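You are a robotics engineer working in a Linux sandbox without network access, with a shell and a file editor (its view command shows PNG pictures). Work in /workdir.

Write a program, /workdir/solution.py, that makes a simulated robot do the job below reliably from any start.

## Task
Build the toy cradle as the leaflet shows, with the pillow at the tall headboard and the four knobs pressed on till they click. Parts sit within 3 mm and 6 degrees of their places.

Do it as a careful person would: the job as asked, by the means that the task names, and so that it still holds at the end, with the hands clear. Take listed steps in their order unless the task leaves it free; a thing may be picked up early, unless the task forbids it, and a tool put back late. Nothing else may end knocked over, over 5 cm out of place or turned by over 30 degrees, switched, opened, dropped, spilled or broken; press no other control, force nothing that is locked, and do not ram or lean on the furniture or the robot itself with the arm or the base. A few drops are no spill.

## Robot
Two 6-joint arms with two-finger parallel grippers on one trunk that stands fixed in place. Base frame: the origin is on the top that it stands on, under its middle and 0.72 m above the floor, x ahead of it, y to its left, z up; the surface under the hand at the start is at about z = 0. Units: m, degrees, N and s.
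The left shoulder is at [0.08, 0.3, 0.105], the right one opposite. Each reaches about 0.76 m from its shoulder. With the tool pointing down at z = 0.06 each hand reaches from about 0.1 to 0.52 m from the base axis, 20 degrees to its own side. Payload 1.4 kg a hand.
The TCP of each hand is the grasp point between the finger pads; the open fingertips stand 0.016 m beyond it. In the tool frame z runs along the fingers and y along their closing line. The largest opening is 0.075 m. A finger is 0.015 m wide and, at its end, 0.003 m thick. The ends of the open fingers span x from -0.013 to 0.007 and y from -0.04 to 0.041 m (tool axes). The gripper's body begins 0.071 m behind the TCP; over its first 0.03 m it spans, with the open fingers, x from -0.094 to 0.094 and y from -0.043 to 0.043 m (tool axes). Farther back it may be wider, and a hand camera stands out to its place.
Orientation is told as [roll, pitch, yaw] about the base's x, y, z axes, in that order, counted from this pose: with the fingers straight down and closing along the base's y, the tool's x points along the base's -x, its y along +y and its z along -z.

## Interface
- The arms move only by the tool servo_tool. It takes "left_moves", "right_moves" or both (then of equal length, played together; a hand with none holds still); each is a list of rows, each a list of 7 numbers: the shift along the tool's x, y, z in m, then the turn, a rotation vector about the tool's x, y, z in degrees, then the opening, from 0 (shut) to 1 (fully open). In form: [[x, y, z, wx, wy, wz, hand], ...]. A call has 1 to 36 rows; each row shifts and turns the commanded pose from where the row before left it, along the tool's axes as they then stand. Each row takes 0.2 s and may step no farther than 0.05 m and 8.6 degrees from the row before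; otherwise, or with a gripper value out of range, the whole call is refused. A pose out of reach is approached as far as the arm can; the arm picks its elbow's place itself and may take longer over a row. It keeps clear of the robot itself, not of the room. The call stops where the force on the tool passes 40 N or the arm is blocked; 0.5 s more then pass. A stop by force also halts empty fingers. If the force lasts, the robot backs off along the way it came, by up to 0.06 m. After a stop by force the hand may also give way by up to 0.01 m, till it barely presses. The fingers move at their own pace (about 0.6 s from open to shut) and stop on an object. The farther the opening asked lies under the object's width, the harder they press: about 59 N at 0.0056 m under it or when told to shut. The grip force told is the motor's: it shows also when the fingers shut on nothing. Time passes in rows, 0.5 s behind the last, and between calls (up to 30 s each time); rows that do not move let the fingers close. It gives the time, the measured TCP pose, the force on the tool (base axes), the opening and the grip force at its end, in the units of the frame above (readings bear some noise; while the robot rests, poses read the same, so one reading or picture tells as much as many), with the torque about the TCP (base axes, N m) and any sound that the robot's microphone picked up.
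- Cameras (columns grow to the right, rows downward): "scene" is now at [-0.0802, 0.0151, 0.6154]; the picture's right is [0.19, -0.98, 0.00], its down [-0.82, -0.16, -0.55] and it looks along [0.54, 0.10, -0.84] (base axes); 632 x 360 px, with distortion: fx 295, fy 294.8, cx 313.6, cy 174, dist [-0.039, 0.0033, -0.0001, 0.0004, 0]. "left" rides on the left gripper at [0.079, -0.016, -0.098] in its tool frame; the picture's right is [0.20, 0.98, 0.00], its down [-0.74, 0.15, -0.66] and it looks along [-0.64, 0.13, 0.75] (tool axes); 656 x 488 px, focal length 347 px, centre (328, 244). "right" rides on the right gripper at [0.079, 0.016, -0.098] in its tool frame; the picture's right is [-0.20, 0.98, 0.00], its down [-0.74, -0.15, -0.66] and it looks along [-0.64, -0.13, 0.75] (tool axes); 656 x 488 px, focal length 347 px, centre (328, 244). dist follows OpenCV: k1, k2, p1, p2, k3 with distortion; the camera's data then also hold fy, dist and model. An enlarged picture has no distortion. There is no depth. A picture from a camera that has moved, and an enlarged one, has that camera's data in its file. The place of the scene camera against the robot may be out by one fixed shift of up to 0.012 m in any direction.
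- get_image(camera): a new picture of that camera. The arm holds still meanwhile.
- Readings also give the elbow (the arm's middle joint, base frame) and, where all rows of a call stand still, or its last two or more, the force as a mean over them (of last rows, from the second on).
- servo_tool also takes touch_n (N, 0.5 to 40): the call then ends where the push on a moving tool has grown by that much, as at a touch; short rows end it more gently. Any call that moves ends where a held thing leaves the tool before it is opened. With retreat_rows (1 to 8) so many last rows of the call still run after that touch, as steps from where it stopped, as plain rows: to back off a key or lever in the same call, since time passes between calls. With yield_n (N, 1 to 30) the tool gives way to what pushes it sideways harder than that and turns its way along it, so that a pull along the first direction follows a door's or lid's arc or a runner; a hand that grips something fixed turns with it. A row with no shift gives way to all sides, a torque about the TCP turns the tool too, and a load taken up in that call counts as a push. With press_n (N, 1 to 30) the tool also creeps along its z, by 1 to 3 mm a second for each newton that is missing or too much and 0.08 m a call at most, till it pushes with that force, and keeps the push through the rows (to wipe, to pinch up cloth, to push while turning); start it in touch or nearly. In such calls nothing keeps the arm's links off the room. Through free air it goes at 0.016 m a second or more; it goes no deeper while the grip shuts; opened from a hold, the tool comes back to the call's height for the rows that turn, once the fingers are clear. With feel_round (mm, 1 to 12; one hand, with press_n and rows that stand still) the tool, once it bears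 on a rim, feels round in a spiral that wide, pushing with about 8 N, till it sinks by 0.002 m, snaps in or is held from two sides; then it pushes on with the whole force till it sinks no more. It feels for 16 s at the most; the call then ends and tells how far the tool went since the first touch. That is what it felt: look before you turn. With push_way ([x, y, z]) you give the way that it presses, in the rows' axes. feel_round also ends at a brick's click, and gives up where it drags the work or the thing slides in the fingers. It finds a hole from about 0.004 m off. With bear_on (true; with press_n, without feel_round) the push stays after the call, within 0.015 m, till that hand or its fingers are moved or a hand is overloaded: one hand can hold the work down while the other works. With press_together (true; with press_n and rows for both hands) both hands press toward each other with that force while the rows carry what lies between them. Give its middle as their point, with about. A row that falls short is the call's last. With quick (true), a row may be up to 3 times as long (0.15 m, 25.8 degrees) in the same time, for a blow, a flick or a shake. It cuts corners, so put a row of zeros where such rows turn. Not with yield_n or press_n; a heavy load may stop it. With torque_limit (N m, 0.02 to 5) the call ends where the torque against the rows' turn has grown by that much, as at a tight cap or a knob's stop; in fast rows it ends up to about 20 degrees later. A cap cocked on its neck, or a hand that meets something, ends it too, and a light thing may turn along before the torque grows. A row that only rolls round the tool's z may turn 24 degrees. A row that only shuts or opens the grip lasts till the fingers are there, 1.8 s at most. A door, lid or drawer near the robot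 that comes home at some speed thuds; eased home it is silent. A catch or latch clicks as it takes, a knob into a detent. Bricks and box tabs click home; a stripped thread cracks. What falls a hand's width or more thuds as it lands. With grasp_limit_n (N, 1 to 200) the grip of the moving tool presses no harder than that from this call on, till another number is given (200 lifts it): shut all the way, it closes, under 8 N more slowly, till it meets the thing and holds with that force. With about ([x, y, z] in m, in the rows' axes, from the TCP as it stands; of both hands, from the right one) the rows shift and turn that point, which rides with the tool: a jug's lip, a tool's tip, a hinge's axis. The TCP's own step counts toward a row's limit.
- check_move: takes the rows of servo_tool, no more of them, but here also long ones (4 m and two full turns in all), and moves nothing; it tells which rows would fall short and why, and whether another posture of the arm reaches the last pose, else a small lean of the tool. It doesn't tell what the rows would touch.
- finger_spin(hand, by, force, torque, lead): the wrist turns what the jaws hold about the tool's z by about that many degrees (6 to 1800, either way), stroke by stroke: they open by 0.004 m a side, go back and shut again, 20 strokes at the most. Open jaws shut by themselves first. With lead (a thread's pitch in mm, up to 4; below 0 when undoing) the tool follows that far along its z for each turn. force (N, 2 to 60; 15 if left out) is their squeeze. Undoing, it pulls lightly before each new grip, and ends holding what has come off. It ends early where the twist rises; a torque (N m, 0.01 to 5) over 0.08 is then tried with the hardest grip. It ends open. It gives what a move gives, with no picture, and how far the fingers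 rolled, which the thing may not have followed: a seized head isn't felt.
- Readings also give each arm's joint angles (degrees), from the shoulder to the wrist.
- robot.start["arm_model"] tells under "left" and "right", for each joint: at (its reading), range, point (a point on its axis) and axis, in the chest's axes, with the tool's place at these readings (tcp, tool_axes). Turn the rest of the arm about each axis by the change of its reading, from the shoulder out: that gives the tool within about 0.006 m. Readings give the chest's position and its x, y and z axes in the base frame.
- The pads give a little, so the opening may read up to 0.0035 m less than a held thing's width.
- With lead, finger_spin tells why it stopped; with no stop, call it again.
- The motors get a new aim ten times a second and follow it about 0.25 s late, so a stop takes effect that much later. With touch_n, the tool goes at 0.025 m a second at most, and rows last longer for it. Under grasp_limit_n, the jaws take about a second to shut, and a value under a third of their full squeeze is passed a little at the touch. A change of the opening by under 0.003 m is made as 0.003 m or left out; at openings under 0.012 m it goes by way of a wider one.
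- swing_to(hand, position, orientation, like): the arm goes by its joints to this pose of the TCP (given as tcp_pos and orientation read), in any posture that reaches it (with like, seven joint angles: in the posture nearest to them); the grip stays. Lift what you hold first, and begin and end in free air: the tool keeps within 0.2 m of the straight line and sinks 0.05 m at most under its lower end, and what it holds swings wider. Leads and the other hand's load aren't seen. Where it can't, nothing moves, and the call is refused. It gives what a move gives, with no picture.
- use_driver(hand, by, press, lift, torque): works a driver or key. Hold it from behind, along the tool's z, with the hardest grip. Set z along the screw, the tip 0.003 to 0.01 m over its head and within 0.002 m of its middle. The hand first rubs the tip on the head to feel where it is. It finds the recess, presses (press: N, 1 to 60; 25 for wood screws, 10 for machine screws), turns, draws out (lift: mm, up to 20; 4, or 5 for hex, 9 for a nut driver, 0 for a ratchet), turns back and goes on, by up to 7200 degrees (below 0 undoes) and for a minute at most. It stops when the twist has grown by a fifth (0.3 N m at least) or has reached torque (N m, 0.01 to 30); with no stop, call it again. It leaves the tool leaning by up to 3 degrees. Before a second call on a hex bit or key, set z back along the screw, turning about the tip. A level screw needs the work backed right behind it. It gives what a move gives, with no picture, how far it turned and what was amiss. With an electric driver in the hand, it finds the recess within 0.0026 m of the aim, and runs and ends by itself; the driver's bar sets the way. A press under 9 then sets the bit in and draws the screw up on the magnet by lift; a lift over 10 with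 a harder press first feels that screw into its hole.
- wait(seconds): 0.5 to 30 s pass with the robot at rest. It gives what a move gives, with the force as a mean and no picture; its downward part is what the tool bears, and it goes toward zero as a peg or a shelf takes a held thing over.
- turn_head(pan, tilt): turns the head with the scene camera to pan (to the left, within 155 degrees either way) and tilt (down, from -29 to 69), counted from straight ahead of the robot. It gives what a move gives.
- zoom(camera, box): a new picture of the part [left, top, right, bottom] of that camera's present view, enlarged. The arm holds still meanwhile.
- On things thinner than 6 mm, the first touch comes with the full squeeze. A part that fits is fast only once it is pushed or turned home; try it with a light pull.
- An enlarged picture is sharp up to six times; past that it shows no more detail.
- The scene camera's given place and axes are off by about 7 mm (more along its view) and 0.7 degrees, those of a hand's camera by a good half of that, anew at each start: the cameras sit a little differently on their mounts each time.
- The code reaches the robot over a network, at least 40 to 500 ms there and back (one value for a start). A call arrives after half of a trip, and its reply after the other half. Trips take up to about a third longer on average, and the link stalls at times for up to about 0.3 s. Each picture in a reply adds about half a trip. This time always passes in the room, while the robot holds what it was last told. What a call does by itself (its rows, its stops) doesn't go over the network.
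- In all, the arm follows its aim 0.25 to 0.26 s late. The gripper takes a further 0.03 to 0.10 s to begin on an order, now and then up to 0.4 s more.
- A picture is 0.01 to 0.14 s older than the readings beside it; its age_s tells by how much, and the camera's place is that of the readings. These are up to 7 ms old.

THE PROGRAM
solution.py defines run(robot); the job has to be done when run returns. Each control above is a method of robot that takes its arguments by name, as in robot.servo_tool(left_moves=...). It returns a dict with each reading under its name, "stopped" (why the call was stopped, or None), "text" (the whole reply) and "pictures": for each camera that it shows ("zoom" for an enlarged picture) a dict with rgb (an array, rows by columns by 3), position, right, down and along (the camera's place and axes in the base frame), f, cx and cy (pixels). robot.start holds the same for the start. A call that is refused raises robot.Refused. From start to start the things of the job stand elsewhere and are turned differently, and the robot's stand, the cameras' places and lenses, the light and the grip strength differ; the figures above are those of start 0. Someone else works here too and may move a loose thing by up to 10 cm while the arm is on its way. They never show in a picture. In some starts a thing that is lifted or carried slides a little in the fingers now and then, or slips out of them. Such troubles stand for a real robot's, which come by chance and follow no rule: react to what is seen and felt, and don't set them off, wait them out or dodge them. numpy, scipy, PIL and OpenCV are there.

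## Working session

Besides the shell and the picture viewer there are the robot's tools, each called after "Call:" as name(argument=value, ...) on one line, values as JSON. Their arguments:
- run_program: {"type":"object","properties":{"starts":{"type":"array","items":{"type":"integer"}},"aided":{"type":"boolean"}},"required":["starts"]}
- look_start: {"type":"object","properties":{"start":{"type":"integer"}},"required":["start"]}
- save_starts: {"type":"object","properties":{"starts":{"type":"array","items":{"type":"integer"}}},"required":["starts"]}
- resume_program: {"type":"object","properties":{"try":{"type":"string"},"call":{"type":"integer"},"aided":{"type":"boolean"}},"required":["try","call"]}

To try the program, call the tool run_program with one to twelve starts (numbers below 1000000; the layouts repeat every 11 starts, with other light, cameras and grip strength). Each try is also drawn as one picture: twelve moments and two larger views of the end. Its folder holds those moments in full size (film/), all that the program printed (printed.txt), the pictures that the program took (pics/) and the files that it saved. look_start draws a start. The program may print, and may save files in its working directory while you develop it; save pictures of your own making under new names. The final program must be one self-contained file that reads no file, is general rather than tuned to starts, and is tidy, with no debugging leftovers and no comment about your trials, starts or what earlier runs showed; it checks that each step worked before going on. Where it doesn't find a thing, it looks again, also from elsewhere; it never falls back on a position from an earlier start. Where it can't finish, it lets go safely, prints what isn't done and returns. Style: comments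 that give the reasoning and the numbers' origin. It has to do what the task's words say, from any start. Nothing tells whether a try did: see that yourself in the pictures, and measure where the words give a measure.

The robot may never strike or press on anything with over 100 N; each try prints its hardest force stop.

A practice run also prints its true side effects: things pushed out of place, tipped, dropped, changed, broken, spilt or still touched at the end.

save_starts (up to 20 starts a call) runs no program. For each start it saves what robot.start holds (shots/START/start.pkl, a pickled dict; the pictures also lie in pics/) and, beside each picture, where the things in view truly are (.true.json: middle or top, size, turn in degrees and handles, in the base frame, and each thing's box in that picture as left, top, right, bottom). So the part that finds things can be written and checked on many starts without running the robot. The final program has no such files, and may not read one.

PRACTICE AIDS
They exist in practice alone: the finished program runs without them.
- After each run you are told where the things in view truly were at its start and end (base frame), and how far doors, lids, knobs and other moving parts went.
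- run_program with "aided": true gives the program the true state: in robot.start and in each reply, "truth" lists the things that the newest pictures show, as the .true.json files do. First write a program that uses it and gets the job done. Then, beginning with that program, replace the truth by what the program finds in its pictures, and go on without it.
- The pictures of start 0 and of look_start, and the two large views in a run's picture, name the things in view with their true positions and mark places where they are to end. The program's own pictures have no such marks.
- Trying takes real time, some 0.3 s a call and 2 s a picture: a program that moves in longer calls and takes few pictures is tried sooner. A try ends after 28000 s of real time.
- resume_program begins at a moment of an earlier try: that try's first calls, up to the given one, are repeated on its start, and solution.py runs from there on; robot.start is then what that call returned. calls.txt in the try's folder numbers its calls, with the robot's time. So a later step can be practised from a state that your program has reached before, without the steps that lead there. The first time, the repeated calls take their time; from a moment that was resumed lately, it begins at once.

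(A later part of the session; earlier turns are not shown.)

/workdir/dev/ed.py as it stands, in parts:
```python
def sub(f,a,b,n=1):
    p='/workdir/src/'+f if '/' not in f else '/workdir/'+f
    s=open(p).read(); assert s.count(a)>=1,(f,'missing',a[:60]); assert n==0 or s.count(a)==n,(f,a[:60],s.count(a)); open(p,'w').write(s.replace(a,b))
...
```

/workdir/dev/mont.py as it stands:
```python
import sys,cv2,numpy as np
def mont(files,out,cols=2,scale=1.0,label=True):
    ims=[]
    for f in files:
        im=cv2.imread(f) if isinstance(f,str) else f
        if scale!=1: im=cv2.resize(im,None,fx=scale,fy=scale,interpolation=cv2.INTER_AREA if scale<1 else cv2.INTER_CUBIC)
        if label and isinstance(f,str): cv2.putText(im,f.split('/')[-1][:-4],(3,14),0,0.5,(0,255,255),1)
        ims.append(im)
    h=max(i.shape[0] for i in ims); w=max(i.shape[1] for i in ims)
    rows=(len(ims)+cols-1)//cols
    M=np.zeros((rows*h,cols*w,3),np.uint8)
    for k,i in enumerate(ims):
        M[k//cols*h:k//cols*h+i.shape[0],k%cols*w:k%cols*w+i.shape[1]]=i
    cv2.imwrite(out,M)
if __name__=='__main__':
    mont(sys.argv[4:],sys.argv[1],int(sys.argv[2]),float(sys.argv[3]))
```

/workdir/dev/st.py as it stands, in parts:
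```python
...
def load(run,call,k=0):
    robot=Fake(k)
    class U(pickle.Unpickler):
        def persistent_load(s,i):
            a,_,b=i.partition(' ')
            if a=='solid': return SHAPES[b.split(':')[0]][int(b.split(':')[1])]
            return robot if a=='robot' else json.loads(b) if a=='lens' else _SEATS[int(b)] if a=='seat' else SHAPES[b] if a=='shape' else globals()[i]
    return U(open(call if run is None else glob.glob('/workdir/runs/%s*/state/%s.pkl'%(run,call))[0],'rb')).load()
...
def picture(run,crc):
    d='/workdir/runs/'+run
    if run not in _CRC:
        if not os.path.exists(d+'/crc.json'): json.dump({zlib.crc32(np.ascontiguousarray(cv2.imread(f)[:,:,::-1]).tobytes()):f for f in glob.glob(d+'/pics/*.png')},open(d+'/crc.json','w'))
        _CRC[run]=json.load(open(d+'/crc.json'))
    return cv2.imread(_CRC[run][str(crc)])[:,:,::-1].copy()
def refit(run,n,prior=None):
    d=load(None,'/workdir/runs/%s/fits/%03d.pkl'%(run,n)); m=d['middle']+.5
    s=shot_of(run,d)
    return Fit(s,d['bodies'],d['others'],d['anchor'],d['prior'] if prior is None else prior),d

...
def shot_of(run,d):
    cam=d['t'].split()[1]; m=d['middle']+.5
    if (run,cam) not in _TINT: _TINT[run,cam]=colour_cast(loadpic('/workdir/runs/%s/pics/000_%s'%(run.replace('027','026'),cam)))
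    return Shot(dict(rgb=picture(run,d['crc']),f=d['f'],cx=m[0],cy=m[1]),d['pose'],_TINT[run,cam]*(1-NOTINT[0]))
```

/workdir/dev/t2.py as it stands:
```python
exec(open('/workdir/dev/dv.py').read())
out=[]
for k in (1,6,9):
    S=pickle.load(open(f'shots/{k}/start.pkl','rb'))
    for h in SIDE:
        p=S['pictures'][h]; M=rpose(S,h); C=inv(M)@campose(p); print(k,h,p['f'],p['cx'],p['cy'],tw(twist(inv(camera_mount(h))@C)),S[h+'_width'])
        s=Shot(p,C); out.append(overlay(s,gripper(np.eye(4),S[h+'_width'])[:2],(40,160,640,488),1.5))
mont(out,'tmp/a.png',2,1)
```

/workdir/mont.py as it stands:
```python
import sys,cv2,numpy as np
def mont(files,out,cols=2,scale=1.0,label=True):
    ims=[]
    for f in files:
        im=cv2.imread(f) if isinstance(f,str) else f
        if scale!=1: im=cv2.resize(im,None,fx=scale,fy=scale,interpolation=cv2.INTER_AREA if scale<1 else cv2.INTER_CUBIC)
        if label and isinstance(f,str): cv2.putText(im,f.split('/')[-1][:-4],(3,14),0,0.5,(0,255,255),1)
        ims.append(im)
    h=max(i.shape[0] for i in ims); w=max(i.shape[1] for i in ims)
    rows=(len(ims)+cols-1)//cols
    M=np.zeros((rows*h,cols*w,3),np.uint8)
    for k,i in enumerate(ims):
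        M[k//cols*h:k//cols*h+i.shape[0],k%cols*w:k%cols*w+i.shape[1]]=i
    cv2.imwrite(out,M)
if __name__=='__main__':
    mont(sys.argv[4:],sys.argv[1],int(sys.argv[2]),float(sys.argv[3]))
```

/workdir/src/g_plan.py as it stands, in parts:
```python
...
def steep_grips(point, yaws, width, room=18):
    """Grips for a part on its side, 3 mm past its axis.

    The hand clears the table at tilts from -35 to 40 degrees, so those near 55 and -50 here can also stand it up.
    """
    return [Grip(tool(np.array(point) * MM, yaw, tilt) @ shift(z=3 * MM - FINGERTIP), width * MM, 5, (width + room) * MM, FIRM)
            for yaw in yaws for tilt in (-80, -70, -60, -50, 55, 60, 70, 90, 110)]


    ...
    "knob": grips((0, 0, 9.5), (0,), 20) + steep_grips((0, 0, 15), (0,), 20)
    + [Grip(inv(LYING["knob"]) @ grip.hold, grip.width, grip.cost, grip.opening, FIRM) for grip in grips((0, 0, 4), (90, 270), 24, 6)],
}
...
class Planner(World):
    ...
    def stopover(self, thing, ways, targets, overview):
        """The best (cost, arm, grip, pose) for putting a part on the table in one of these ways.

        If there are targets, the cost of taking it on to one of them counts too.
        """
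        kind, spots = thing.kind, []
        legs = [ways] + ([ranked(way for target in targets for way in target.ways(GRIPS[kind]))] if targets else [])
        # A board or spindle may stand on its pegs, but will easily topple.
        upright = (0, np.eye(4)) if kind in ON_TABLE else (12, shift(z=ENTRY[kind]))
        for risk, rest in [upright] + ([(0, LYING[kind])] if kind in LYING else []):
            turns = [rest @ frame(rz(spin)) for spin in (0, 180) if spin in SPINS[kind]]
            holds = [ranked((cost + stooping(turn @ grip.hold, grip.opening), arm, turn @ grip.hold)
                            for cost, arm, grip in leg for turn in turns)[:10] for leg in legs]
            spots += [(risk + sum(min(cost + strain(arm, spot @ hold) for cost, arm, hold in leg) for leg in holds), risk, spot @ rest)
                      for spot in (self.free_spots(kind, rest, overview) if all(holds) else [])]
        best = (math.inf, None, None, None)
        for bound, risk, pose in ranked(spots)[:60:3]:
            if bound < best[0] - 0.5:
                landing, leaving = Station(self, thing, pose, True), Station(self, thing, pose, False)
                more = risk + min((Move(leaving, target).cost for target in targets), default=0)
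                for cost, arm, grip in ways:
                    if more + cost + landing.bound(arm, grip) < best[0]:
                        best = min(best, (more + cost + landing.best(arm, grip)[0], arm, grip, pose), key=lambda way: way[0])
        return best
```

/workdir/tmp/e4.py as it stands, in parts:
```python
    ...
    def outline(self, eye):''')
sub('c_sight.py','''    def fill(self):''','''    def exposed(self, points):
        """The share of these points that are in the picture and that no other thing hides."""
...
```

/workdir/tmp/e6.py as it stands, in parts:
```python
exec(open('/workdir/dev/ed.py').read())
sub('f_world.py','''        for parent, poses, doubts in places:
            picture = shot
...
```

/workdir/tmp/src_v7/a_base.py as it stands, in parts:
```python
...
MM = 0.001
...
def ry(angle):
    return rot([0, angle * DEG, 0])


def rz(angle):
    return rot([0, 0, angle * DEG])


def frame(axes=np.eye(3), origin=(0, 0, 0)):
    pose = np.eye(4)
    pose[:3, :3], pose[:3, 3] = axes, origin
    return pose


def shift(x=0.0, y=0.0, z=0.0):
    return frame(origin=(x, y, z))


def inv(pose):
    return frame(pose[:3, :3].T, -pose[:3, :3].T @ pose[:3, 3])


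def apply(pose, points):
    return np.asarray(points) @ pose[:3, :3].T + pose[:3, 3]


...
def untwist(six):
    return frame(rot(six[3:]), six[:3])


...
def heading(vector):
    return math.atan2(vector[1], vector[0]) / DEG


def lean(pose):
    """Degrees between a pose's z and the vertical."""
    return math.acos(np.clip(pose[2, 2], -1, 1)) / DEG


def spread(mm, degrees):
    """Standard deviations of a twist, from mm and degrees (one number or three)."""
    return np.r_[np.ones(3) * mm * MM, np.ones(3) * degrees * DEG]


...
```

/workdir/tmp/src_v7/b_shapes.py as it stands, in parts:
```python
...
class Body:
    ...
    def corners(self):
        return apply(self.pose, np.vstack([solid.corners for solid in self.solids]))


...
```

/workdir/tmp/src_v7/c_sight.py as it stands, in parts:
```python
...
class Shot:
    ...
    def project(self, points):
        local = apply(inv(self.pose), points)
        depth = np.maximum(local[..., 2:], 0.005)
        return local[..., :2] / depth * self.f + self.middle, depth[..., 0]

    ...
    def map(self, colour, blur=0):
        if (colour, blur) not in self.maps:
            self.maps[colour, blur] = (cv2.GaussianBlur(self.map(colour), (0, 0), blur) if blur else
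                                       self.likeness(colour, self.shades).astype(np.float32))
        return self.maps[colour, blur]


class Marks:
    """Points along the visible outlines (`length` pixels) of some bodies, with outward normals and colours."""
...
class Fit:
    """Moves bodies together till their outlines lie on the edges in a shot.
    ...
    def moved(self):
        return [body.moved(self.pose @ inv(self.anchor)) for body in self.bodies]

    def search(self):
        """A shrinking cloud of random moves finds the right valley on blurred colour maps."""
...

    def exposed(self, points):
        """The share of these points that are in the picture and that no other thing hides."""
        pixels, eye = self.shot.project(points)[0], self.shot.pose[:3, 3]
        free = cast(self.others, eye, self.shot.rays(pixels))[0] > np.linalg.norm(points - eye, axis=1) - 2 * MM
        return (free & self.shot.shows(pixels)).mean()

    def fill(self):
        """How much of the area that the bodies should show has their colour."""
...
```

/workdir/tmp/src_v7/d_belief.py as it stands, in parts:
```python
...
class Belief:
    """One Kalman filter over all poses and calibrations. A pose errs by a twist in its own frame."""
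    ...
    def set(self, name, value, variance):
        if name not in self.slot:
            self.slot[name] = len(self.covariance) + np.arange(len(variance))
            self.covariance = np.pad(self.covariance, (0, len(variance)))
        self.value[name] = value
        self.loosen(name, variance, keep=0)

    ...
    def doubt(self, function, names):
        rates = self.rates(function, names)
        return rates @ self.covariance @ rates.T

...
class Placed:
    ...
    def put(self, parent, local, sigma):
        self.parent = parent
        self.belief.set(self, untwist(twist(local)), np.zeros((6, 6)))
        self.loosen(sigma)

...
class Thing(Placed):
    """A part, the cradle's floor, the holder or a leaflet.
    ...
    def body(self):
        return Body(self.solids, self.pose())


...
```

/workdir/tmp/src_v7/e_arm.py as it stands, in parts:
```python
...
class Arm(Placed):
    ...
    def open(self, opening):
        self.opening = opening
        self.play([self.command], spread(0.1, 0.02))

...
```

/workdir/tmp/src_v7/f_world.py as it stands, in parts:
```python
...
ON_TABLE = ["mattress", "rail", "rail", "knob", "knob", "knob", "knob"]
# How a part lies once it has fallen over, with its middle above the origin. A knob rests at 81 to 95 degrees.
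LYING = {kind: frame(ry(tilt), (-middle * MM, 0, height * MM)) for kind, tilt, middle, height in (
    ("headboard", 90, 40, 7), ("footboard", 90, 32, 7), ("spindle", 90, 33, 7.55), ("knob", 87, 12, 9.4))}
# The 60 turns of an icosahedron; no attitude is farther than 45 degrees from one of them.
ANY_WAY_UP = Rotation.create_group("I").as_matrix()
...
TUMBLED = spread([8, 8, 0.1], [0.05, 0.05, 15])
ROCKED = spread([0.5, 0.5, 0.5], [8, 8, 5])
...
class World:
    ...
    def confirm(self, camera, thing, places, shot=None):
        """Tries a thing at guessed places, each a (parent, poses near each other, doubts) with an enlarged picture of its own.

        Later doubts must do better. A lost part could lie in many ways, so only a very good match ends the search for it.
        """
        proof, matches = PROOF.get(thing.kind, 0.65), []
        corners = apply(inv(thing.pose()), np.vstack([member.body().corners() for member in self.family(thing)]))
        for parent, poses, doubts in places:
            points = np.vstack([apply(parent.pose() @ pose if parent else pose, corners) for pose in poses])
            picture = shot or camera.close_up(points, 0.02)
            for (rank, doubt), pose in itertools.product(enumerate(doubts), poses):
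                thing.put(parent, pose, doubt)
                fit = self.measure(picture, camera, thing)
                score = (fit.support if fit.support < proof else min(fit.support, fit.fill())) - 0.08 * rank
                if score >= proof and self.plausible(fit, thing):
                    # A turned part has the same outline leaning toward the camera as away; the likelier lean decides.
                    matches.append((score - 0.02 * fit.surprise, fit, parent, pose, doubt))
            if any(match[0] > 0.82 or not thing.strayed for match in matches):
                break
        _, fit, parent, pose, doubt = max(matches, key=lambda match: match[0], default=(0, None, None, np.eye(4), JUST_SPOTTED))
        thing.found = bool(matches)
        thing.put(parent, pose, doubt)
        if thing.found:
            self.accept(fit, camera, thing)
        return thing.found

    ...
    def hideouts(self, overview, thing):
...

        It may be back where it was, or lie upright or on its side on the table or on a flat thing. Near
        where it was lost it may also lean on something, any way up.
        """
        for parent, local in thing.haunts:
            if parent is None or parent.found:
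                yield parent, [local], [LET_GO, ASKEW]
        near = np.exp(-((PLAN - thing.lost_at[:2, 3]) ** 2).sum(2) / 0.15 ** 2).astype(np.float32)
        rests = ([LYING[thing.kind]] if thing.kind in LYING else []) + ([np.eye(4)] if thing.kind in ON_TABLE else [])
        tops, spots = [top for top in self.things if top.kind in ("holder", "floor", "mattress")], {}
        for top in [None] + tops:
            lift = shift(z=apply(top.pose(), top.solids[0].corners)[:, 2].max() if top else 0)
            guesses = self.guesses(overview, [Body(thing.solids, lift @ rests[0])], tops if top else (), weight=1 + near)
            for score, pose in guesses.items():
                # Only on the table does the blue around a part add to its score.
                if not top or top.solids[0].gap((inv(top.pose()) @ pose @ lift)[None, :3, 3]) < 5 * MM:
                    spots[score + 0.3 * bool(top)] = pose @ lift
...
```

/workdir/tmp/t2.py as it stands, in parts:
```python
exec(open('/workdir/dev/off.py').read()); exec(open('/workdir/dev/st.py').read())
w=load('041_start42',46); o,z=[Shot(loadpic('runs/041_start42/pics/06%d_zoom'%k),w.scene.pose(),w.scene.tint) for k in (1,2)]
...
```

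```bash
cd /workdir && awk '$1>=815' runs/043_start44/log.txt | grep -v "settle err" | cut -c1-210 | head -130
```

```text
 818       #556 right sees knob n=49 sup 0.98 fill 1.00 sur 0.6 [-0.01 -0.54  0.03  0.03  0.    0.11]
 818   home_in left 8.0 miss [ 0.62 -0.39  0.68 -0.39] n 1
 820   lower 8.0 went 8.4 F [-0.8  0.2  0.2]
 821     shut w 18.2
 821   grasp w 18.2 off [-0.17 -0.   -0.62  0.   -0.2   0.  ]
 822    >> servo_tool stopped in row 13 (right hand): the held thing left the tool; the commanded pose is now the measured one ['stopped in row 13 (right hand): the held thing left the tool; the commanded pose 
 822 !! fetch Setback stopped in row 13 (right hand): the held thing left the tool; the commanded pose is now the measured one 
 827       #557 scene sees floor n=152 sup 0.85 fill 0.93 sur 0.2 [-0.36 -0.53  0.   -0.   -0.    0.11]
 827       #558 scene sees holder n=63 sup 0.94 fill 0.98 sur 0.1 [ 0.01 -0.01  0.   -0.    0.    0.01]
 827 guess [('1.89', '(313.0 -303.0 0.0 yaw -6.0 lean 0.0)'), ('0.56', '(442.0 444.0 0.0 yaw 48.0 lean 0.0)'), ('0.56', '(292.0 -300.0 0.0 yaw 168.0 lean 0.0)'), ('0.46', '(472.0 510.0 0.0 yaw 114.0 lean 0.0)')
 827 guess [('1.89', '(289.0 -285.0 0.0 yaw 0.0 lean 0.0)'), ('0.72', '(409.0 417.0 0.0 yaw -126.0 lean 0.0)'), ('0.48', '(268.0 -282.0 0.0 yaw 168.0 lean 0.0)'), ('0.43', '(241.0 453.0 0.0 yaw 132.0 lean 0.0)'
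 827 guess [('1.87', '(301.0 -294.0 0.0 yaw 174.0 lean 0.0)'), ('0.68', '(427.0 432.0 0.0 yaw -168.0 lean 0.0)'), ('0.47', '(322.0 -297.0 0.0 yaw -12.0 lean 0.0)'), ('0.46', '(280.0 -291.0 0.0 yaw 168.0 lean 0.
 827 guess [('1.85', '(280.0 -276.0 0.0 yaw 0.0 lean 0.0)'), ('0.74', '(400.0 405.0 0.0 yaw 0.0 lean 0.0)'), ('0.52', '(259.0 -279.0 0.0 yaw -168.0 lean 0.0)'), ('0.47', '(421.0 465.0 0.0 yaw 114.0 lean 0.0)'),
 828       #559 scene sees knob n=65 sup 0.65 fill 0.97 sur 1.1 [ -0.72  -3.75   2.1  -16.75   4.81   3.45]
 828       #560 scene sees knob n=64 sup 0.61 fill 0.97 sur 1.5 [-0.81  3.95  2.15 26.49  4.64  1.43]
 828       #561 scene sees knob n=55 sup 0.55 fill 0.95 sur 3.9 [  5.1    5.23   2.99  35.56 -27.67  -5.07]
 828       #562 scene sees knob n=55 sup 0.98 fill 1.00 sur 2.6 [  1.    -7.54   4.14 -48.99  -4.74   4.81]
 828       #563 scene sees knob n=54 sup 0.98 fill 1.00 sur 0.9 [ 0.93  0.28  0.96 -3.99 -4.87 -4.19]
 828       #564 scene sees knob n=56 sup 1.00 fill 1.00 sur 2.0 [ 0.43  7.67  4.14 38.66 -1.04 -3.06]
 828       #565 scene sees knob n=65 sup 0.43 fill 0.87 sur 1.3 [-0.96  1.38  0.02 21.05  4.5   2.11]
 828       #566 scene sees knob n=67 sup 0.51 fill 0.96 sur 2.3 [  0.89  -7.43   4.96 -42.61  -3.94   0.81]
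 828       #567 scene sees knob n=53 sup 0.58 fill 0.98 sur 2.9 [ -1.04  -4.62  -0.02 -20.86  10.52   7.09]
 828       #568 scene sees knob n=53 sup 0.57 fill 0.98 sur 3.1 [-4.2  -2.35  0.07 -5.67 23.63 11.25]
 828       #569 scene sees knob n=54 sup 0.56 fill 0.97 sur 3.1 [ -4.66   0.97   0.02   5.63  23.45 -15.  ]
 828       #570 scene sees knob n=52 sup 0.50 fill 0.97 sur 3.4 [-2.78  4.09  0.06 25.16  9.55 13.74]
 828       #571 scene sees knob n=51 sup 0.57 fill 0.98 sur 3.0 [ 1.27  4.68  0.08 22.31 -8.86 -6.1 ]
 828       #572 scene sees knob n=52 sup 0.56 fill 0.97 sur 3.0 [  4.14   2.34   0.04  10.21 -21.26 -12.25]
 828       #573 scene sees knob n=53 sup 0.57 fill 0.98 sur 3.2 [  4.74  -1.39   0.07 -13.99 -20.46  14.35]
 828       #574 scene sees knob n=53 sup 0.55 fill 0.98 sur 2.9 [  2.49  -3.94  -0.06 -21.94  -7.98   5.22]
 828       #575 scene sees knob n=65 sup 0.58 fill 0.95 sur 1.0 [ 0.05 -2.56  1.81 -5.84 -1.17  7.4 ]
 828       #576 scene sees knob n=68 sup 0.62 fill 0.97 sur 1.4 [-1.29  4.21  1.98 25.36  4.35 -0.29]
 828       #577 scene sees knob n=48 sup 0.29 fill 0.84 sur 1.5 [ 0.56 -0.34 -2.96 23.83  6.1  -0.86]
 828       #578 scene sees knob n=55 sup 0.98 fill 1.00 sur 2.6 [  1.71  -7.64   3.56 -49.08  -4.1    7.11]
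 828       #579 scene sees knob n=55 sup 0.98 fill 1.00 sur 0.7 [ 1.31  0.36  0.68 -4.83 -4.53  1.93]
 828       #580 scene sees knob n=54 sup 1.00 fill 1.00 sur 2.0 [ 1.78  8.76  3.82 38.6  -1.04 -2.71]
 828       #581 scene sees knob n=64 sup 0.41 fill 0.91 sur 2.1 [-4.33  3.02  0.55 31.02 10.95 -4.09]
 828       #582 scene sees knob n=67 sup 0.45 fill 0.97 sur 2.3 [ -0.69  -7.69   5.49 -43.18   5.27   4.53]
 828       #583 scene sees knob n=55 sup 0.55 fill 0.96 sur 2.9 [ -2.12  -4.02   0.76 -15.06  15.75  19.09]
 828       #584 scene sees knob n=52 sup 0.56 fill 0.97 sur 3.0 [-4.69  0.95  4.62 -8.06 21.67 10.13]
 828       #585 scene sees knob n=52 sup 0.60 fill 0.97 sur 3.1 [ -3.25   2.9    3.05   4.79  23.31 -13.94]
 828       #586 scene sees knob n=52 sup 0.65 fill 0.98 sur 3.1 [-0.99  4.58  1.59 24.24  4.6  13.21]
 828       #587 scene sees knob n=52 sup 0.60 fill 0.97 sur 3.0 [  3.45   3.15   3.52  22.57  -6.91 -10.58]
 828       #588 scene sees knob n=54 sup 0.56 fill 0.97 sur 2.9 [  4.63  -0.93   4.77  11.18 -19.82  -1.31]
 828       #589 scene sees knob n=53 sup 0.58 fill 0.97 sur 3.0 [  3.    -3.53   3.91  -7.72 -22.4    0.28]
 828       #590 scene sees knob n=53 sup 0.57 fill 0.97 sur 3.0 [ -0.74  -4.88   4.18 -22.65  -6.59   9.15]
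 828 seek knob True (323.9 -304.4 8.5 yaw 147.2 lean 82.3)
 829 stopover 10.661115609070139
 829 PICK knob right cost 5.0 tilt -80 at [-2.95  0.   14.48] (323.9 -304.4 8.5 yaw 147.2 lean 82.3)
 831       #591 scene sees knob n=55 sup 0.98 fill 1.00 sur 0.9 [ 0.18  0.02  0.05  0.2  -0.38 -0.5 ]
 832       #592 right sees knob n=36 sup 0.61 fill 0.92 sur 1.6 [ 0.3  -2.24  0.46 -1.29  1.83 -0.04]
 833       #593 right sees knob n=38 sup 0.68 fill 0.93 sur 1.4 [ 2.21 -2.26 -0.76 -2.89  1.18 -1.18]
 833       #594 right sees knob n=38 sup 0.68 fill 0.94 sur 1.3 +3 [ 2.87 -2.3  -1.06 -3.39  0.68 -0.77]
 833       #595 right sees knob n=39 sup 0.95 fill 1.00 sur 3.1 +15 [  0.75  -9.72   2.7  -31.37  -1.94   3.57]
 833 !! seize Setback the knob has moved 
 838 stopover 10.775937258556924
 838 PICK knob right cost 5.2 tilt -70 at [-2.82  0.   13.97] (322.2 -294.5 8.5 yaw 170.9 lean 82.7)
 840       #596 scene sees knob n=55 sup 0.56 fill 0.92 sur 0.7 [-0.12  2.35  1.46  0.24  0.72  0.17]
 840       #597 scene sees knob n=55 sup 0.56 fill 0.92 sur 0.6 +3 [-0.1   2.4   1.48  0.47  0.52 -0.41]
 840       #598 scene sees knob n=56 sup 0.98 fill 1.00 sur 2.9 +15 [-0.53  9.49  3.14 29.24  2.91 -4.33]
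 841       #599 right sees knob n=41 sup 0.46 fill 0.88 sur 0.8 [ 0.06 -3.03 -1.54  0.52 -0.52 -0.74]
 842       #600 right sees knob n=37 sup 0.54 fill 0.92 sur 2.8 [ 1.51 -5.46 -2.77 -8.08 -0.25  1.84]
 842       #601 right sees knob n=38 sup 0.58 fill 0.94 sur 2.9 +3 [  1.    -5.94  -2.22 -10.23  -0.5   -0.09]
 842       #602 right sees knob n=39 sup 0.87 fill 1.00 sur 3.0 +15 [ -0.15 -10.84   1.47 -30.43  -1.71   3.63]
 846       #603 right sees knob n=43 sup 0.79 fill 0.99 sur 0.6 [ 0.39  0.31 -0.48 -0.75  0.46 -0.63]
 846       #604 right sees knob n=41 sup 0.78 fill 1.00 sur 0.5 +3 [ 0.73  0.38 -0.81 -0.71  0.12  0.39]
 846       #605 right sees knob n=42 sup 0.81 fill 1.00 sur 0.3 +15 [ 0.4   0.25 -0.53 -0.79  0.28  0.14]
 846       #606 right sees knob n=44 sup 0.80 fill 0.99 sur 2.2 +0 [-1.89 -0.6  -0.97 -6.93 14.44 -4.15]
 846       #607 right sees knob n=44 sup 0.77 fill 1.00 sur 2.0 +5 [-0.85 -0.07 -1.78 -6.21 14.06 -2.88]
 850       #608 right sees knob n=46 sup 0.67 fill 0.99 sur 0.8 [-0.3  -0.27 -0.16  0.1   0.74  1.02]
 850       #609 right sees knob n=45 sup 0.71 fill 0.99 sur 0.8 +3 [-0.31 -0.14 -0.34  0.27  1.12  0.19]
 850       #610 right sees knob n=45 sup 0.78 fill 0.99 sur 0.6 +15 [-0.48 -0.12 -0.13  0.7   0.93 -0.34]
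 850       #611 right sees knob n=49 sup 0.73 fill 0.99 sur 1.0 +0 [-0.69 -0.16 -0.76 -0.43  4.96  5.18]
 850       #612 right sees knob n=47 sup 0.79 fill 0.99 sur 1.7 +5 [-0.71 -0.36 -2.21 -4.5  12.26  1.98]
 850   home_in left 6.8 miss [-0.18 -0.22 -0.32 -0.24] n 1
 854   lower 6.8 went 6.6 F [0.  0.7 0.7]
 855     shut w 18.2
 855   grasp w 18.2 off [-0.54  0.    0.12  0.   -0.62  0.  ]
 857       #613 right sees knob n=30 sup 0.83 fill 1.00 sur 1.1 [-0.47  0.07  0.15  0.15 -0.02  0.02]
 858       #614 scene sees knob n=12 sup 1.00 fill 0.95 sur 1.0 [-0.99  2.7  -1.88  1.78  0.7  -0.03]
 858       see -> None knob
 858 SETDOWN knob (115.0 120.0 9.4 yaw -90.0 lean 87.0)
 860       #615 right sees knob n=30 sup 0.83 fill 1.00 sur 1.0 [ 0.27  0.1  -0.1   0.15 -0.21 -0.01]
 865       #616 right sees knob n=30 sup 0.87 fill 0.98 sur 0.6 [ 0.05  0.07  0.02  0.12 -0.02 -0.01]
 865   home_in left 11.6 miss [-0.11  0.11] n 1 hold [-0.07 -0.12 -0.18  0.08  0.33  0.29]
 869   lower 12.6 went 7.2 F [ 0.1 -2.2  4.2]
 873       #617 right sees knob n=27 sup 1.00 fill 1.00 sur 3.3 [ -2.12  -5.78  -1.49 -10.27  -2.07   1.02]
 874       #618 scene sees knob n=64 sup 0.83 fill 0.99 sur 1.5 [ 0.92 -3.38  0.21  1.08  0.29 -0.06]
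 877 stopover 10.594528320221329
 877 PICK knob left cost 5.1 tilt 70 at [ 2.82  0.   13.97] (110.4 119.6 9.4 yaw -166.2 lean 87.0)
 879       #619 scene sees knob n=64 sup 0.84 fill 0.99 sur 0.7 [ 0.02 -0.04  0.03  0.2   0.05 -0.01]
 880       #620 left sees knob n=38 sup 0.42 fill 0.83 sur 0.2 [ 0.03 -0.1  -0.28  0.02  0.03 -0.01]
 881       #621 left sees knob n=36 sup 0.36 fill 0.83 sur 0.3 [ 0.68  0.3   0.01  0.44  0.2  -0.06]
 881       #622 left sees knob n=37 sup 0.43 fill 0.83 sur 0.4 +3 [-0.5  -0.75 -0.51 -0.88 -0.28  0.02]
 881       #623 left sees knob n=37 sup 0.46 fill 0.89 sur 2.6 +15 [  5.88  -4.88   2.87 -23.95  -5.26   0.91]
 881       #624 left sees knob n=36 sup 0.42 fill 0.85 sur 2.0 +0 [  1.83  -2.81   1.1  -11.15   3.65   0.06]
 881       #625 left sees knob n=38 sup 0.45 fill 0.83 sur 2.1 +5 [ -3.9   -3.67  -0.45 -10.8    8.99   0.12]
 881       see -> 0.0 knob
 884       #626 left sees knob n=37 sup 0.59 fill 0.94 sur 0.9 [ 3.54  0.79 -0.95  0.29  0.21 -0.21]
 884       #627 left sees knob n=40 sup 0.57 fill 0.94 sur 1.0 +3 [ 4.05  0.89 -0.82  0.1   0.07 -0.12]
 884       #628 left sees knob n=39 sup 0.72 fill 0.96 sur 2.6 +15 [  2.02  -6.58  -0.46 -23.45  -7.71   1.62]
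 884       #629 left sees knob n=25 sup 0.68 fill 0.96 sur 3.2 +0 [  1.66  -4.97  -1.1  -17.19  -3.37   0.78]
 884       #630 left sees knob n=23 sup 0.70 fill 0.94 sur 3.0 +5 [ -0.46  -5.53  -1.58 -16.21  -3.14  -0.73]
 888       #631 left sees knob n=55 sup 0.38 fill 0.88 sur 2.2 [-0.57  1.28  2.79  0.61  0.42 -0.4 ]
 888       #632 left sees knob n=51 sup 0.51 fill 0.94 sur 3.1 +3 [ 6.18  4.41  5.64  1.9   0.8  -0.35]
 888       #633 left sees knob n=53 sup 0.51 fill 0.97 sur 2.9 +15 [  7.25  -0.99   5.97 -18.44  -4.75   1.13]
 888       #634 left sees knob n=56 sup 0.43 fill 0.88 sur 1.6 +0 [-1.76 -0.43  2.02 -2.99  0.7  -0.67]
 888       #635 left sees knob n=55 sup 0.42 fill 0.87 sur 1.1 +5 [-2.43 -1.06  1.9  -5.19  2.55  0.8 ]
 888       see -> 0.0 knob
 888 !! seize Setback the knob isn't where it was 
 894       #636 scene sees floor n=149 sup 0.85 fill 0.93 sur 0.2 [ 0.03 -0.04  0.    0.   -0.    0.04]
 894       #637 scene sees holder n=63 sup 0.98 fill 0.98 sur 0.1 [ 0.   -0.01  0.   -0.    0.   -0.  ]
 895       #638 scene sees knob n=65 sup 0.83 fill 0.99 sur 3.8 [ 5.64 -1.19 -0.76  0.06 -0.95  0.01]
 895       #639 scene sees knob n=64 sup 0.88 fill 0.99 sur 1.2 [ 2.63 -3.42  0.13 -1.11 -2.15  6.64]
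 895 guess [('1.84', '(112.0 108.0 0.0 yaw 84.0 lean 0.0)'), ('0.55', '(442.0 444.0 0.0 yaw 48.0 lean 0.0)'), ('0.46', '(472.0 510.0 0.0 yaw 114.0 lean 0.0)'), ('0.38', '(109.0 87.0 0.0 yaw -102.0 lean 0.0)'), 
 895 guess [('1.68', '(100.0 102.0 0.0 yaw 90.0 lean 0.0)'), ('0.71', '(412.0 417.0 0.0 yaw 12.0 lean 0.0)'), ('0.43', '(241.0 453.0 0.0 yaw 132.0 lean 0.0)'), ('0.42', '(322.0 450.0 0.0 yaw -48.0 lean 0.0)'), 
 895 guess [('1.77', '(106.0 105.0 0.0 yaw 84.0 lean 0.0)'), ('0.67', '(427.0 432.0 0.0 yaw 24.0 lean 0.0)'), ('0.39', '(454.0 495.0 0.0 yaw 114.0 lean 0.0)'), ('0.39', '(253.0 462.0 0.0 yaw -24.0 lean 0.0)'), 
 895 guess [('1.61', '(94.0 99.0 0.0 yaw 90.0 lean 0.0)'), ('0.73', '(400.0 405.0 0.0 yaw 0.0 lean 0.0)'), ('0.48', '(421.0 465.0 0.0 yaw 114.0 lean 0.0)'), ('0.44', '(232.0 444.0 0.0 yaw -60.0 lean 0.0)'), ('0
 896       #640 scene sees knob n=76 sup 0.47 fill 0.96 sur 1.9 [ -2.34  -2.16   1.9  -10.91  14.13   3.75]
 896       #641 scene sees knob n=65 sup 0.52 fill 0.96 sur 1.9 [  2.76   2.42   2.07  11.51 -14.36   0.11]
 896       #642 scene sees knob n=75 sup 0.39 fill 0.86 sur 2.3 [-2.35  2.7   1.01 27.64 14.34 -0.56]
 896       #643 scene sees knob n=63 sup 0.95 fill 1.00 sur 4.4 [  6.2   -7.06   5.41 -39.79 -29.35   8.28]
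 896       #644 scene sees knob n=66 sup 0.85 fill 0.99 sur 0.5 [ 0.14 -2.67  0.59 -7.84 -0.43  2.88]
 896       #645 scene sees knob n=63 sup 0.83 fill 0.99 sur 1.9 [ 0.26  6.13  2.07 37.3  -0.77 -2.92]
 896       #646 scene sees knob n=75 sup 0.32 fill 0.79 sur 0.6 [ 0.23 -2.42 -3.18  2.96 -2.26  1.16]
 896       #647 scene sees knob n=78 sup 0.51 fill 0.95 sur 2.1 [ -1.31  -4.78   1.69 -33.63   8.58   5.23]
 896       #648 scene sees knob n=61 sup 0.56 fill 0.97 sur 3.5 [ -4.36  -0.74   0.14 -12.32  25.43  -3.09]
 896       #649 scene sees knob n=61 sup 0.56 fill 0.97 sur 3.6 [-3.69  2.43  0.17  7.08 27.53 -8.8 ]
 896       #650 scene sees knob n=61 sup 0.54 fill 0.97 sur 3.5 [-0.78  4.33  0.12 25.19 12.74 -5.75]
 896       #651 scene sees knob n=56 sup 0.80 fill 1.00 sur 1.6 [ 1.27  1.55  0.    0.3  12.14  4.03]
 896       #652 scene sees knob n=59 sup 0.78 fill 1.00 sur 1.5 [2.22 0.02 0.01 8.12 7.83 1.59]
```

```bash
cd /workdir && cat > tmp/crop.py <<'E'
import sys
exec(open('/workdir/dev/off.py').read()); exec(open('/workdir/dev/st.py').read())
run=sys.argv[1]; ims=[]
for n in map(int,sys.argv[2:]):
    d=load(None,'/workdir/runs/%s/fits/%03d.pkl'%(run,n)); s=shot_of(run,d)
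    P=d['anchor']@untwist(d['twist']); bodies=[b.moved(P@inv(d['anchor'])) for b in d['bodies']]
    px=s.project(np.vstack([b.corners() for b in bodies]))[0]; c=px.mean(0); r=np.ptp(px,axis=0).max()*0.9
    k=300/(2*r); M=np.array([[k,0,150-k*c[0]],[0,k,150-k*c[1]]])
    im=cv2.warpAffine(picture(run,d['crc'])[:,:,::-1].copy(),M,(300,300),flags=cv2.INTER_CUBIC)
    m=Marks(s,bodies,d['others'])
    for u in s.project(m.points)[0]: cv2.circle(im,tuple((M@np.r_[u,1]).round().astype(int)),1,(0,255,0),-1)
    cv2.putText(im,'%d %s l%.0f h%.0f'%(n,d['t'].split()[1],lean(P),heading(P[:3,2])),(3,15),0,0.5,(0,255,255),1); ims.append(im)
while len(ims)%4: ims.append(ims[0]*0)
cv2.imwrite('/workdir/tmp/crop.png',np.vstack([np.hstack(ims[i:i+4]) for i in range(0,len(ims),4)]))
E
python3 tmp/crop.py 043_start44 563 564 595 598 602 605 612 613 617 618 623 628 633 643 644 651
```

```text
(no output)
```

View /workdir/tmp/crop.png

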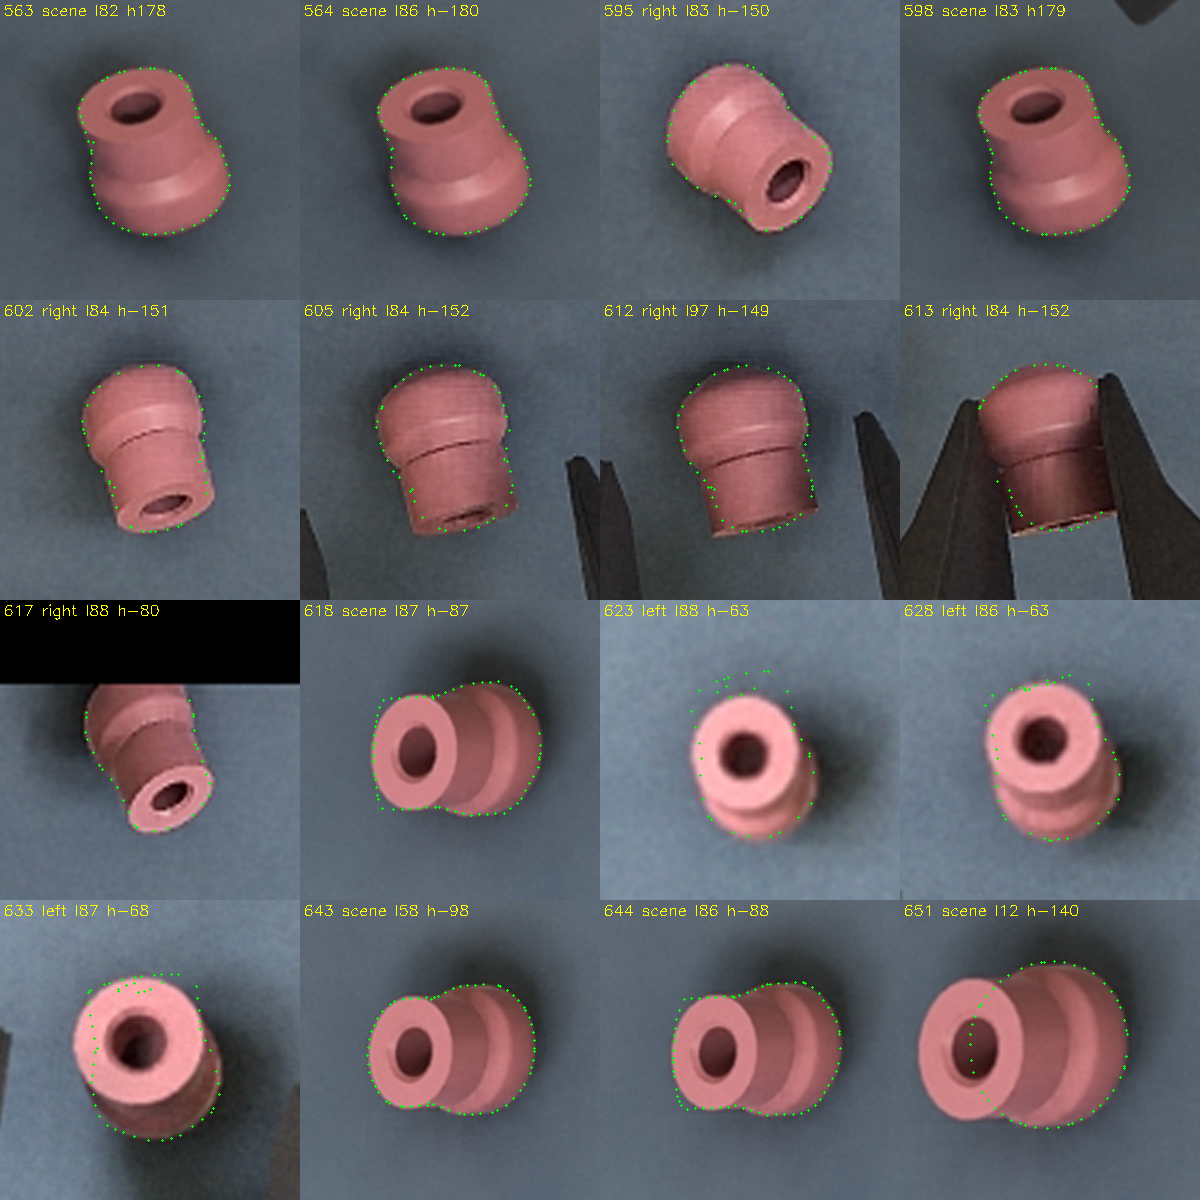

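```bash
cd /workdir && python3 - <<'E'
import glob,re
seen=set()
for f in sorted(glob.glob('runs/0[2-4]*_start*/log.txt')):
    L=open(f).read().split('\n'); g=None; kind=''; last=''
    for i,l in enumerate(L):
        if ' PICK ' in l: kind=l.split()[2]
        if 'grasp w' in l: g=int(l.split()[0]); last='lift'
        if ' FIT ' in l or 'SETDOWN' in l: last='fit'
        if '>> servo_tool stopped' in l and 'left the tool' in l:
            print(f.split('/')[1],kind,'call',l.split()[0],'grasp',g,last,re.search(r'row \d+',l).group())
        if 'has slid' in l and '!!' in l: print('     slid',f.split('/')[1],kind,l.split()[0],g)
E
ls -d runs/0[2-4]*_start* | wc -l
```

```text
     slid 026_start16 headboard 58 52
     slid 026_start20 mattress 304 277
     slid 028_start17 mattress 308 302
     slid 028_start21 spindle 152 135
028_start21 rail call 390 grasp 389 lift row 9
030_start23 knob call 780 grasp 590 fit row 9
030_start26 knob call 692 grasp 691 lift row 17
030_start26 knob call 871 grasp 714 fit row 8
     slid 030_start27 footboard 147 97
043_start44 knob call 822 grasp 821 lift row 13
     slid 043_start44 knob 973 960
     slid 043_start44 knob 1059 960
     slid 043_start49 mattress 409 401
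53
```

```bash
cd /workdir && cat dev/ed.py; grep -n "LYING" src/*.py | cut -c1-170; cat > tmp/e50.py <<'E'
exec(open('/workdir/dev/ed.py').read())
sub('f_world.py','''# How a part lies once it has fallen over, with its middle above the origin. A knob rests at 81 to 95 degrees.
LYING = {kind: frame(ry(tilt), (-middle * MM, 0, height * MM)) for kind, tilt, middle, height in (
    ("headboard", 90, 40, 7), ("footboard", 90, 32, 7), ("spindle", 90, 33, 7.55), ("knob", 87, 12, 9.4))}
''','''# How a fallen part may lie: its tilt, and which point of its axis is how high above the origin.
# A knob mostly rests on its side, but also on any facet of its head, with the hole up.
LYING = {kind: [shift(z=height * MM) @ frame(ry(tilt)) @ shift(z=-middle * MM) for tilt, middle, height in rests]
         for kind, rests in {"headboard": [(90, 40, 7)], "footboard": [(90, 32, 7)], "spindle": [(90, 33, 7.55)],
                             "knob": [(87, 12, 10), (120, 13, 11.5), (147, 13, 11.3), (180, 13, 11)]}.items()}
''')
sub('f_world.py','''rests = ([LYING[thing.kind]] if thing.kind in LYING else []) + (''','''rests = LYING.get(thing.kind, []) + (''')
sub('f_world.py','''                    # A turned part has the same outline leaning toward the camera as away; the likelier lean decides.
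                    matches.append((score - 0.02 * fit.surprise, fit, parent, pose, doubt))
            if any(match[0] > 0.82 or not thing.strayed for match in matches):
                break
''','''                    # A part has the same outline leaning toward the camera as away. A hole in view
                    # decides between the two, or else the likelier lean.
                    matches.append((score - 0.02 * fit.surprise + 0.1 * fit.shows_holes(), fit, parent, pose, doubt))
            if any(match[0] > 0.82 + 0.1 * match[1].shows_holes() or not thing.strayed for match in matches):
                break
''')
sub('c_sight.py','''    def exposed(self, points):''','''    def shows_holes(self):
        holes = self.hits[self.marks.holes]
        return len(holes) > 4 and holes.mean() > 0.6

    def exposed(self, points):''')
sub('g_plan.py','inv(LYING["knob"]) @','inv(LYING["knob"][0]) @')
sub('g_plan.py','''[upright] + ([(0, LYING[kind])] if kind in LYING else []):''','''[upright, *zip((0, 4), LYING.get(kind, []))]:''')
sub('g_plan.py','''(-80, -70, -60, -50, 55, 60, 70, 90, 110)]''','''(-80, -70, -60, -50, 55, 60, 70, 90, 110, 130, 150)]''')
E
python3 tmp/e50.py
cat > tmp/t3.py <<'E'
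exec(open('/workdir/dev/off.py').read()); exec(open('/workdir/dev/st.py').read())
run=sys.argv[1]
for n in map(int,sys.argv[2:]):
    d=load(None,'/workdir/runs/%s/fits/%03d.pkl'%(run,n)); s=shot_of(run,d)
    P=d['anchor']@untwist(d['twist']); mid=apply(P,[0,0,.013]); res=[]; t0=time.time()
    for ri,rest in enumerate(LYING['knob']+[np.eye(4)]):
        for yaw in range(0,360,45):
            pose=frame(rz(yaw),(mid[0],mid[1],0))@rest
            b=Belief(); t=Thing(b,'knob',None,pose,TUMBLED+ROCKED); t.strayed=True; t.put(None,pose,TUMBLED+ROCKED+spread([0,0,2],0))
            f=Fit(s,[t.body()],d['others'],pose,b.doubt(t.pose,[t]))
            if f.support>0.8: res.append((min(f.support,f.fill())-.02*f.surprise+.1*f.shows_holes(),f.support,f.surprise,f.shows_holes(),ri,lean(f.pose),heading(f.pose[:3,2])))
    print(n,d['t'].split()[1],'%.1fs'%(time.time()-t0))
    for r in sorted(res,reverse=True)[:5]: print('   %.2f sup %.2f sur %.1f hole %d rest %d lean %.0f head %.0f'%r)
E
python3 tmp/t3.py 043_start44 563 595 602 605 618 623 633
```

```text
def sub(f,a,b,n=1):
    p='/workdir/src/'+f if '/' not in f else '/workdir/'+f
    s=open(p).read(); assert s.count(a)>=1,(f,'missing',a[:60]); assert n==0 or s.count(a)==n,(f,a[:60],s.count(a)); open(p,'w').write(s.replace(a,b))
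def redo(f,name,text):
    """replace a whole method or function"""
    import re
    p='/workdir/src/'+f.split('/')[-1]; s=open(p).read(); m=list(re.finditer(r'^( {0,4})(def|class) %s\b'%name,s,re.M)); assert len(m)==1,(name,len(m)); m=m[0]; ind=len(m.group(1))
    rest=s[m.end():]; e=re.search(r'\n\n+(?= {0,%d}\S)'%ind,rest); end=m.end()+e.start()+1 if e else len(s)
    open(p,'w').write(s[:m.start()]+text.strip('\n')+'\n'*bool(text)+s[end:])
src/f_world.py:7:LYING = {kind: frame(ry(tilt), (-middle * MM, 0, height * MM)) for kind, tilt, middle, height in (
src/f_world.py:216:        rests = ([LYING[thing.kind]] if thing.kind in LYING else []) + ([np.eye(4)] if thing.kind in ON_TABLE else [])
src/g_plan.py:47:    + [Grip(inv(LYING["knob"]) @ grip.hold, grip.width, grip.cost, grip.opening, FIRM) for grip in grips((0, 0, 4), (90, 270), 24, 6)],
src/g_plan.py:261:        for risk, rest in [upright] + ([(0, LYING[kind])] if kind in LYING else []):
563 scene 1.0s
   1.09 sup 1.00 sur 0.7 hole 1 rest 2 lean 148 head -119
   1.07 sup 1.00 sur 1.3 hole 1 rest 2 lean 148 head -119
   1.03 sup 1.00 sur 3.5 hole 1 rest 2 lean 148 head -118
   1.03 sup 0.98 sur 2.7 hole 1 rest 2 lean 148 head -118
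   1.02 sup 1.00 sur 3.8 hole 1 rest 1 lean 148 head -119
595 right 0.8s
   1.08 sup 1.00 sur 0.8 hole 1 rest 2 lean 150 head -121
   1.07 sup 1.00 sur 1.3 hole 1 rest 2 lean 150 head -119
   1.05 sup 1.00 sur 2.6 hole 1 rest 2 lean 150 head -121
   1.04 sup 1.00 sur 3.2 hole 1 rest 2 lean 150 head -119
   1.03 sup 1.00 sur 3.4 hole 1 rest 3 lean 153 head -117
602 right 0.8s
   1.08 sup 1.00 sur 1.1 hole 1 rest 2 lean 149 head -124
   1.06 sup 1.00 sur 1.8 hole 1 rest 2 lean 149 head -123
   1.05 sup 1.00 sur 2.6 hole 1 rest 2 lean 149 head -125
   1.03 sup 1.00 sur 3.6 hole 1 rest 2 lean 150 head -122
   1.02 sup 1.00 sur 3.8 hole 1 rest 3 lean 151 head -123
605 right 0.9s
   0.99 sup 0.93 sur 1.9 hole 1 rest 2 lean 150 head -126
   0.97 sup 0.89 sur 0.8 hole 1 rest 2 lean 149 head -128
   0.96 sup 0.91 sur 2.5 hole 1 rest 2 lean 149 head -127
   0.95 sup 0.93 sur 3.9 hole 1 rest 3 lean 150 head -126
   0.87 sup 0.91 sur 2.1 hole 0 rest 1 lean 125 head -143
618 scene 1.2s
   1.05 sup 0.99 sur 1.7 hole 1 rest 2 lean 149 head -57
   1.05 sup 0.97 sur 1.1 hole 1 rest 2 lean 149 head -57
   1.02 sup 1.00 sur 4.0 hole 1 rest 3 lean 149 head -57
   1.02 sup 1.00 sur 4.1 hole 1 rest 3 lean 149 head -57
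   1.01 sup 0.99 sur 3.7 hole 1 rest 1 lean 148 head -57
623 left 0.7s
   1.03 sup 0.94 sur 0.8 hole 1 rest 2 lean 147 head -60
   1.01 sup 0.94 sur 1.5 hole 1 rest 2 lean 148 head -60
   1.00 sup 0.97 sur 3.5 hole 1 rest 1 lean 147 head -59
   0.99 sup 0.94 sur 2.6 hole 1 rest 2 lean 148 head -59
   0.94 sup 0.91 sur 3.7 hole 1 rest 1 lean 146 head -59
633 left 0.9s
   1.02 sup 0.98 sur 3.0 hole 1 rest 2 lean 147 head -60
   1.01 sup 0.96 sur 2.7 hole 1 rest 2 lean 146 head -59
   0.97 sup 0.96 sur 4.4 hole 1 rest 1 lean 147 head -59
   0.94 sup 0.95 sur 5.2 hole 1 rest 1 lean 146 head -59
   0.94 sup 0.93 sur 4.6 hole 1 rest 1 lean 147 head -60
```

```bash
cd /workdir && ls runs/043_start44/state | sort -n | tail -22 | tr '\n' ' '; cat tmp/t2.py | head -30; cat dev/t_plan2.py | head -40
```

```text
691.pkl 754.pkl 806.pkl 825.pkl 836.pkl 874.pkl 892.pkl 908.pkl 921.pkl 939.pkl 966.pkl 975.pkl 1044.pkl 1062.pkl 1121.pkl 1144.pkl 1152.pkl 1159.pkl 1186.pkl 1199.pkl 1215.pkl 1237.pkl exec(open('/workdir/dev/off.py').read()); exec(open('/workdir/dev/st.py').read())
w=load('041_start42',46); o,z=[Shot(loadpic('runs/041_start42/pics/06%d_zoom'%k),w.scene.pose(),w.scene.tint) for k in (1,2)]
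t=[t for t in w.sought if t.strayed and not t.found][0]
t0=time.time(); H=list(w.hideouts(o,t)); print(time.time()-t0)
best=[]
for parent,poses,doubts in H:
    t0=time.time(); R=[]
    for d in doubts:
      for P in poses:
        t.put(parent,P,d); f=w.measure(z,w.scene,t); R.append((f.support*(len(f.marks)>30),f))
    R.sort(key=lambda r:-r[0]); f=R[0][1]; print(len(poses),t.body().corners().mean(0),[round(r[0],2) for r in R[:5]],'fill %.2f'%f.fill(),f.moved()[0].corners().mean(0),w.plausible(f,t),'%.1fs'%(time.time()-t0))
    if len(poses)==60: best.append(draw(f)[60:300,200:480])
cv2.imwrite('tmp/m.png',np.hstack(best))
exec(open('/workdir/dev/off.py').read()); exec(open('/workdir/dev/st.py').read())
runs=['030_start%d'%k for k in range(22,28)]+['028_start17','029_start18','028_start19','028_start31','028_start21']
for run in runs[int(sys.argv[1])::2]:
    c=min(int(os.path.basename(f)[:-4]) for f in glob.glob('/workdir/runs/%s/state/*.pkl'%run)); w=load(run,c); w.tried=[]; t0=time.time(); out=[]
    for t in w.sought: t.strayed=False; t.haunts=[]
    for step in STEPS:
        while w.open_seats(step):
            seats=w.open_seats(step); sp=[t for t in w.of_kind(step[0].kind) if not t.seat]
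            m=min(w.moves(sp,seats[:1]),key=lambda m:m.cost); t=m.source.thing
            out.append('%s%s%.1f'%(t.kind[0],m.arm.hand[0].upper() if m.cost<1e9 else '?',m.cost))
            if t.kind=='mattress':
                out.append('[%s]'%' '.join('%.1f'%w.stroking(t,w.floor.pose()@seats[0].pose,w.floor.pose()[:3,:3]@v)[0] for v in ([.008,0,0],[0,.01,0])))
            t.seat=seats[0]; t.put(w.floor,seats[0].pose,IN_ITS_HOLE)
    print(run,' '.join(out),'%.0fs'%(time.time()-t0),flush=True)
```

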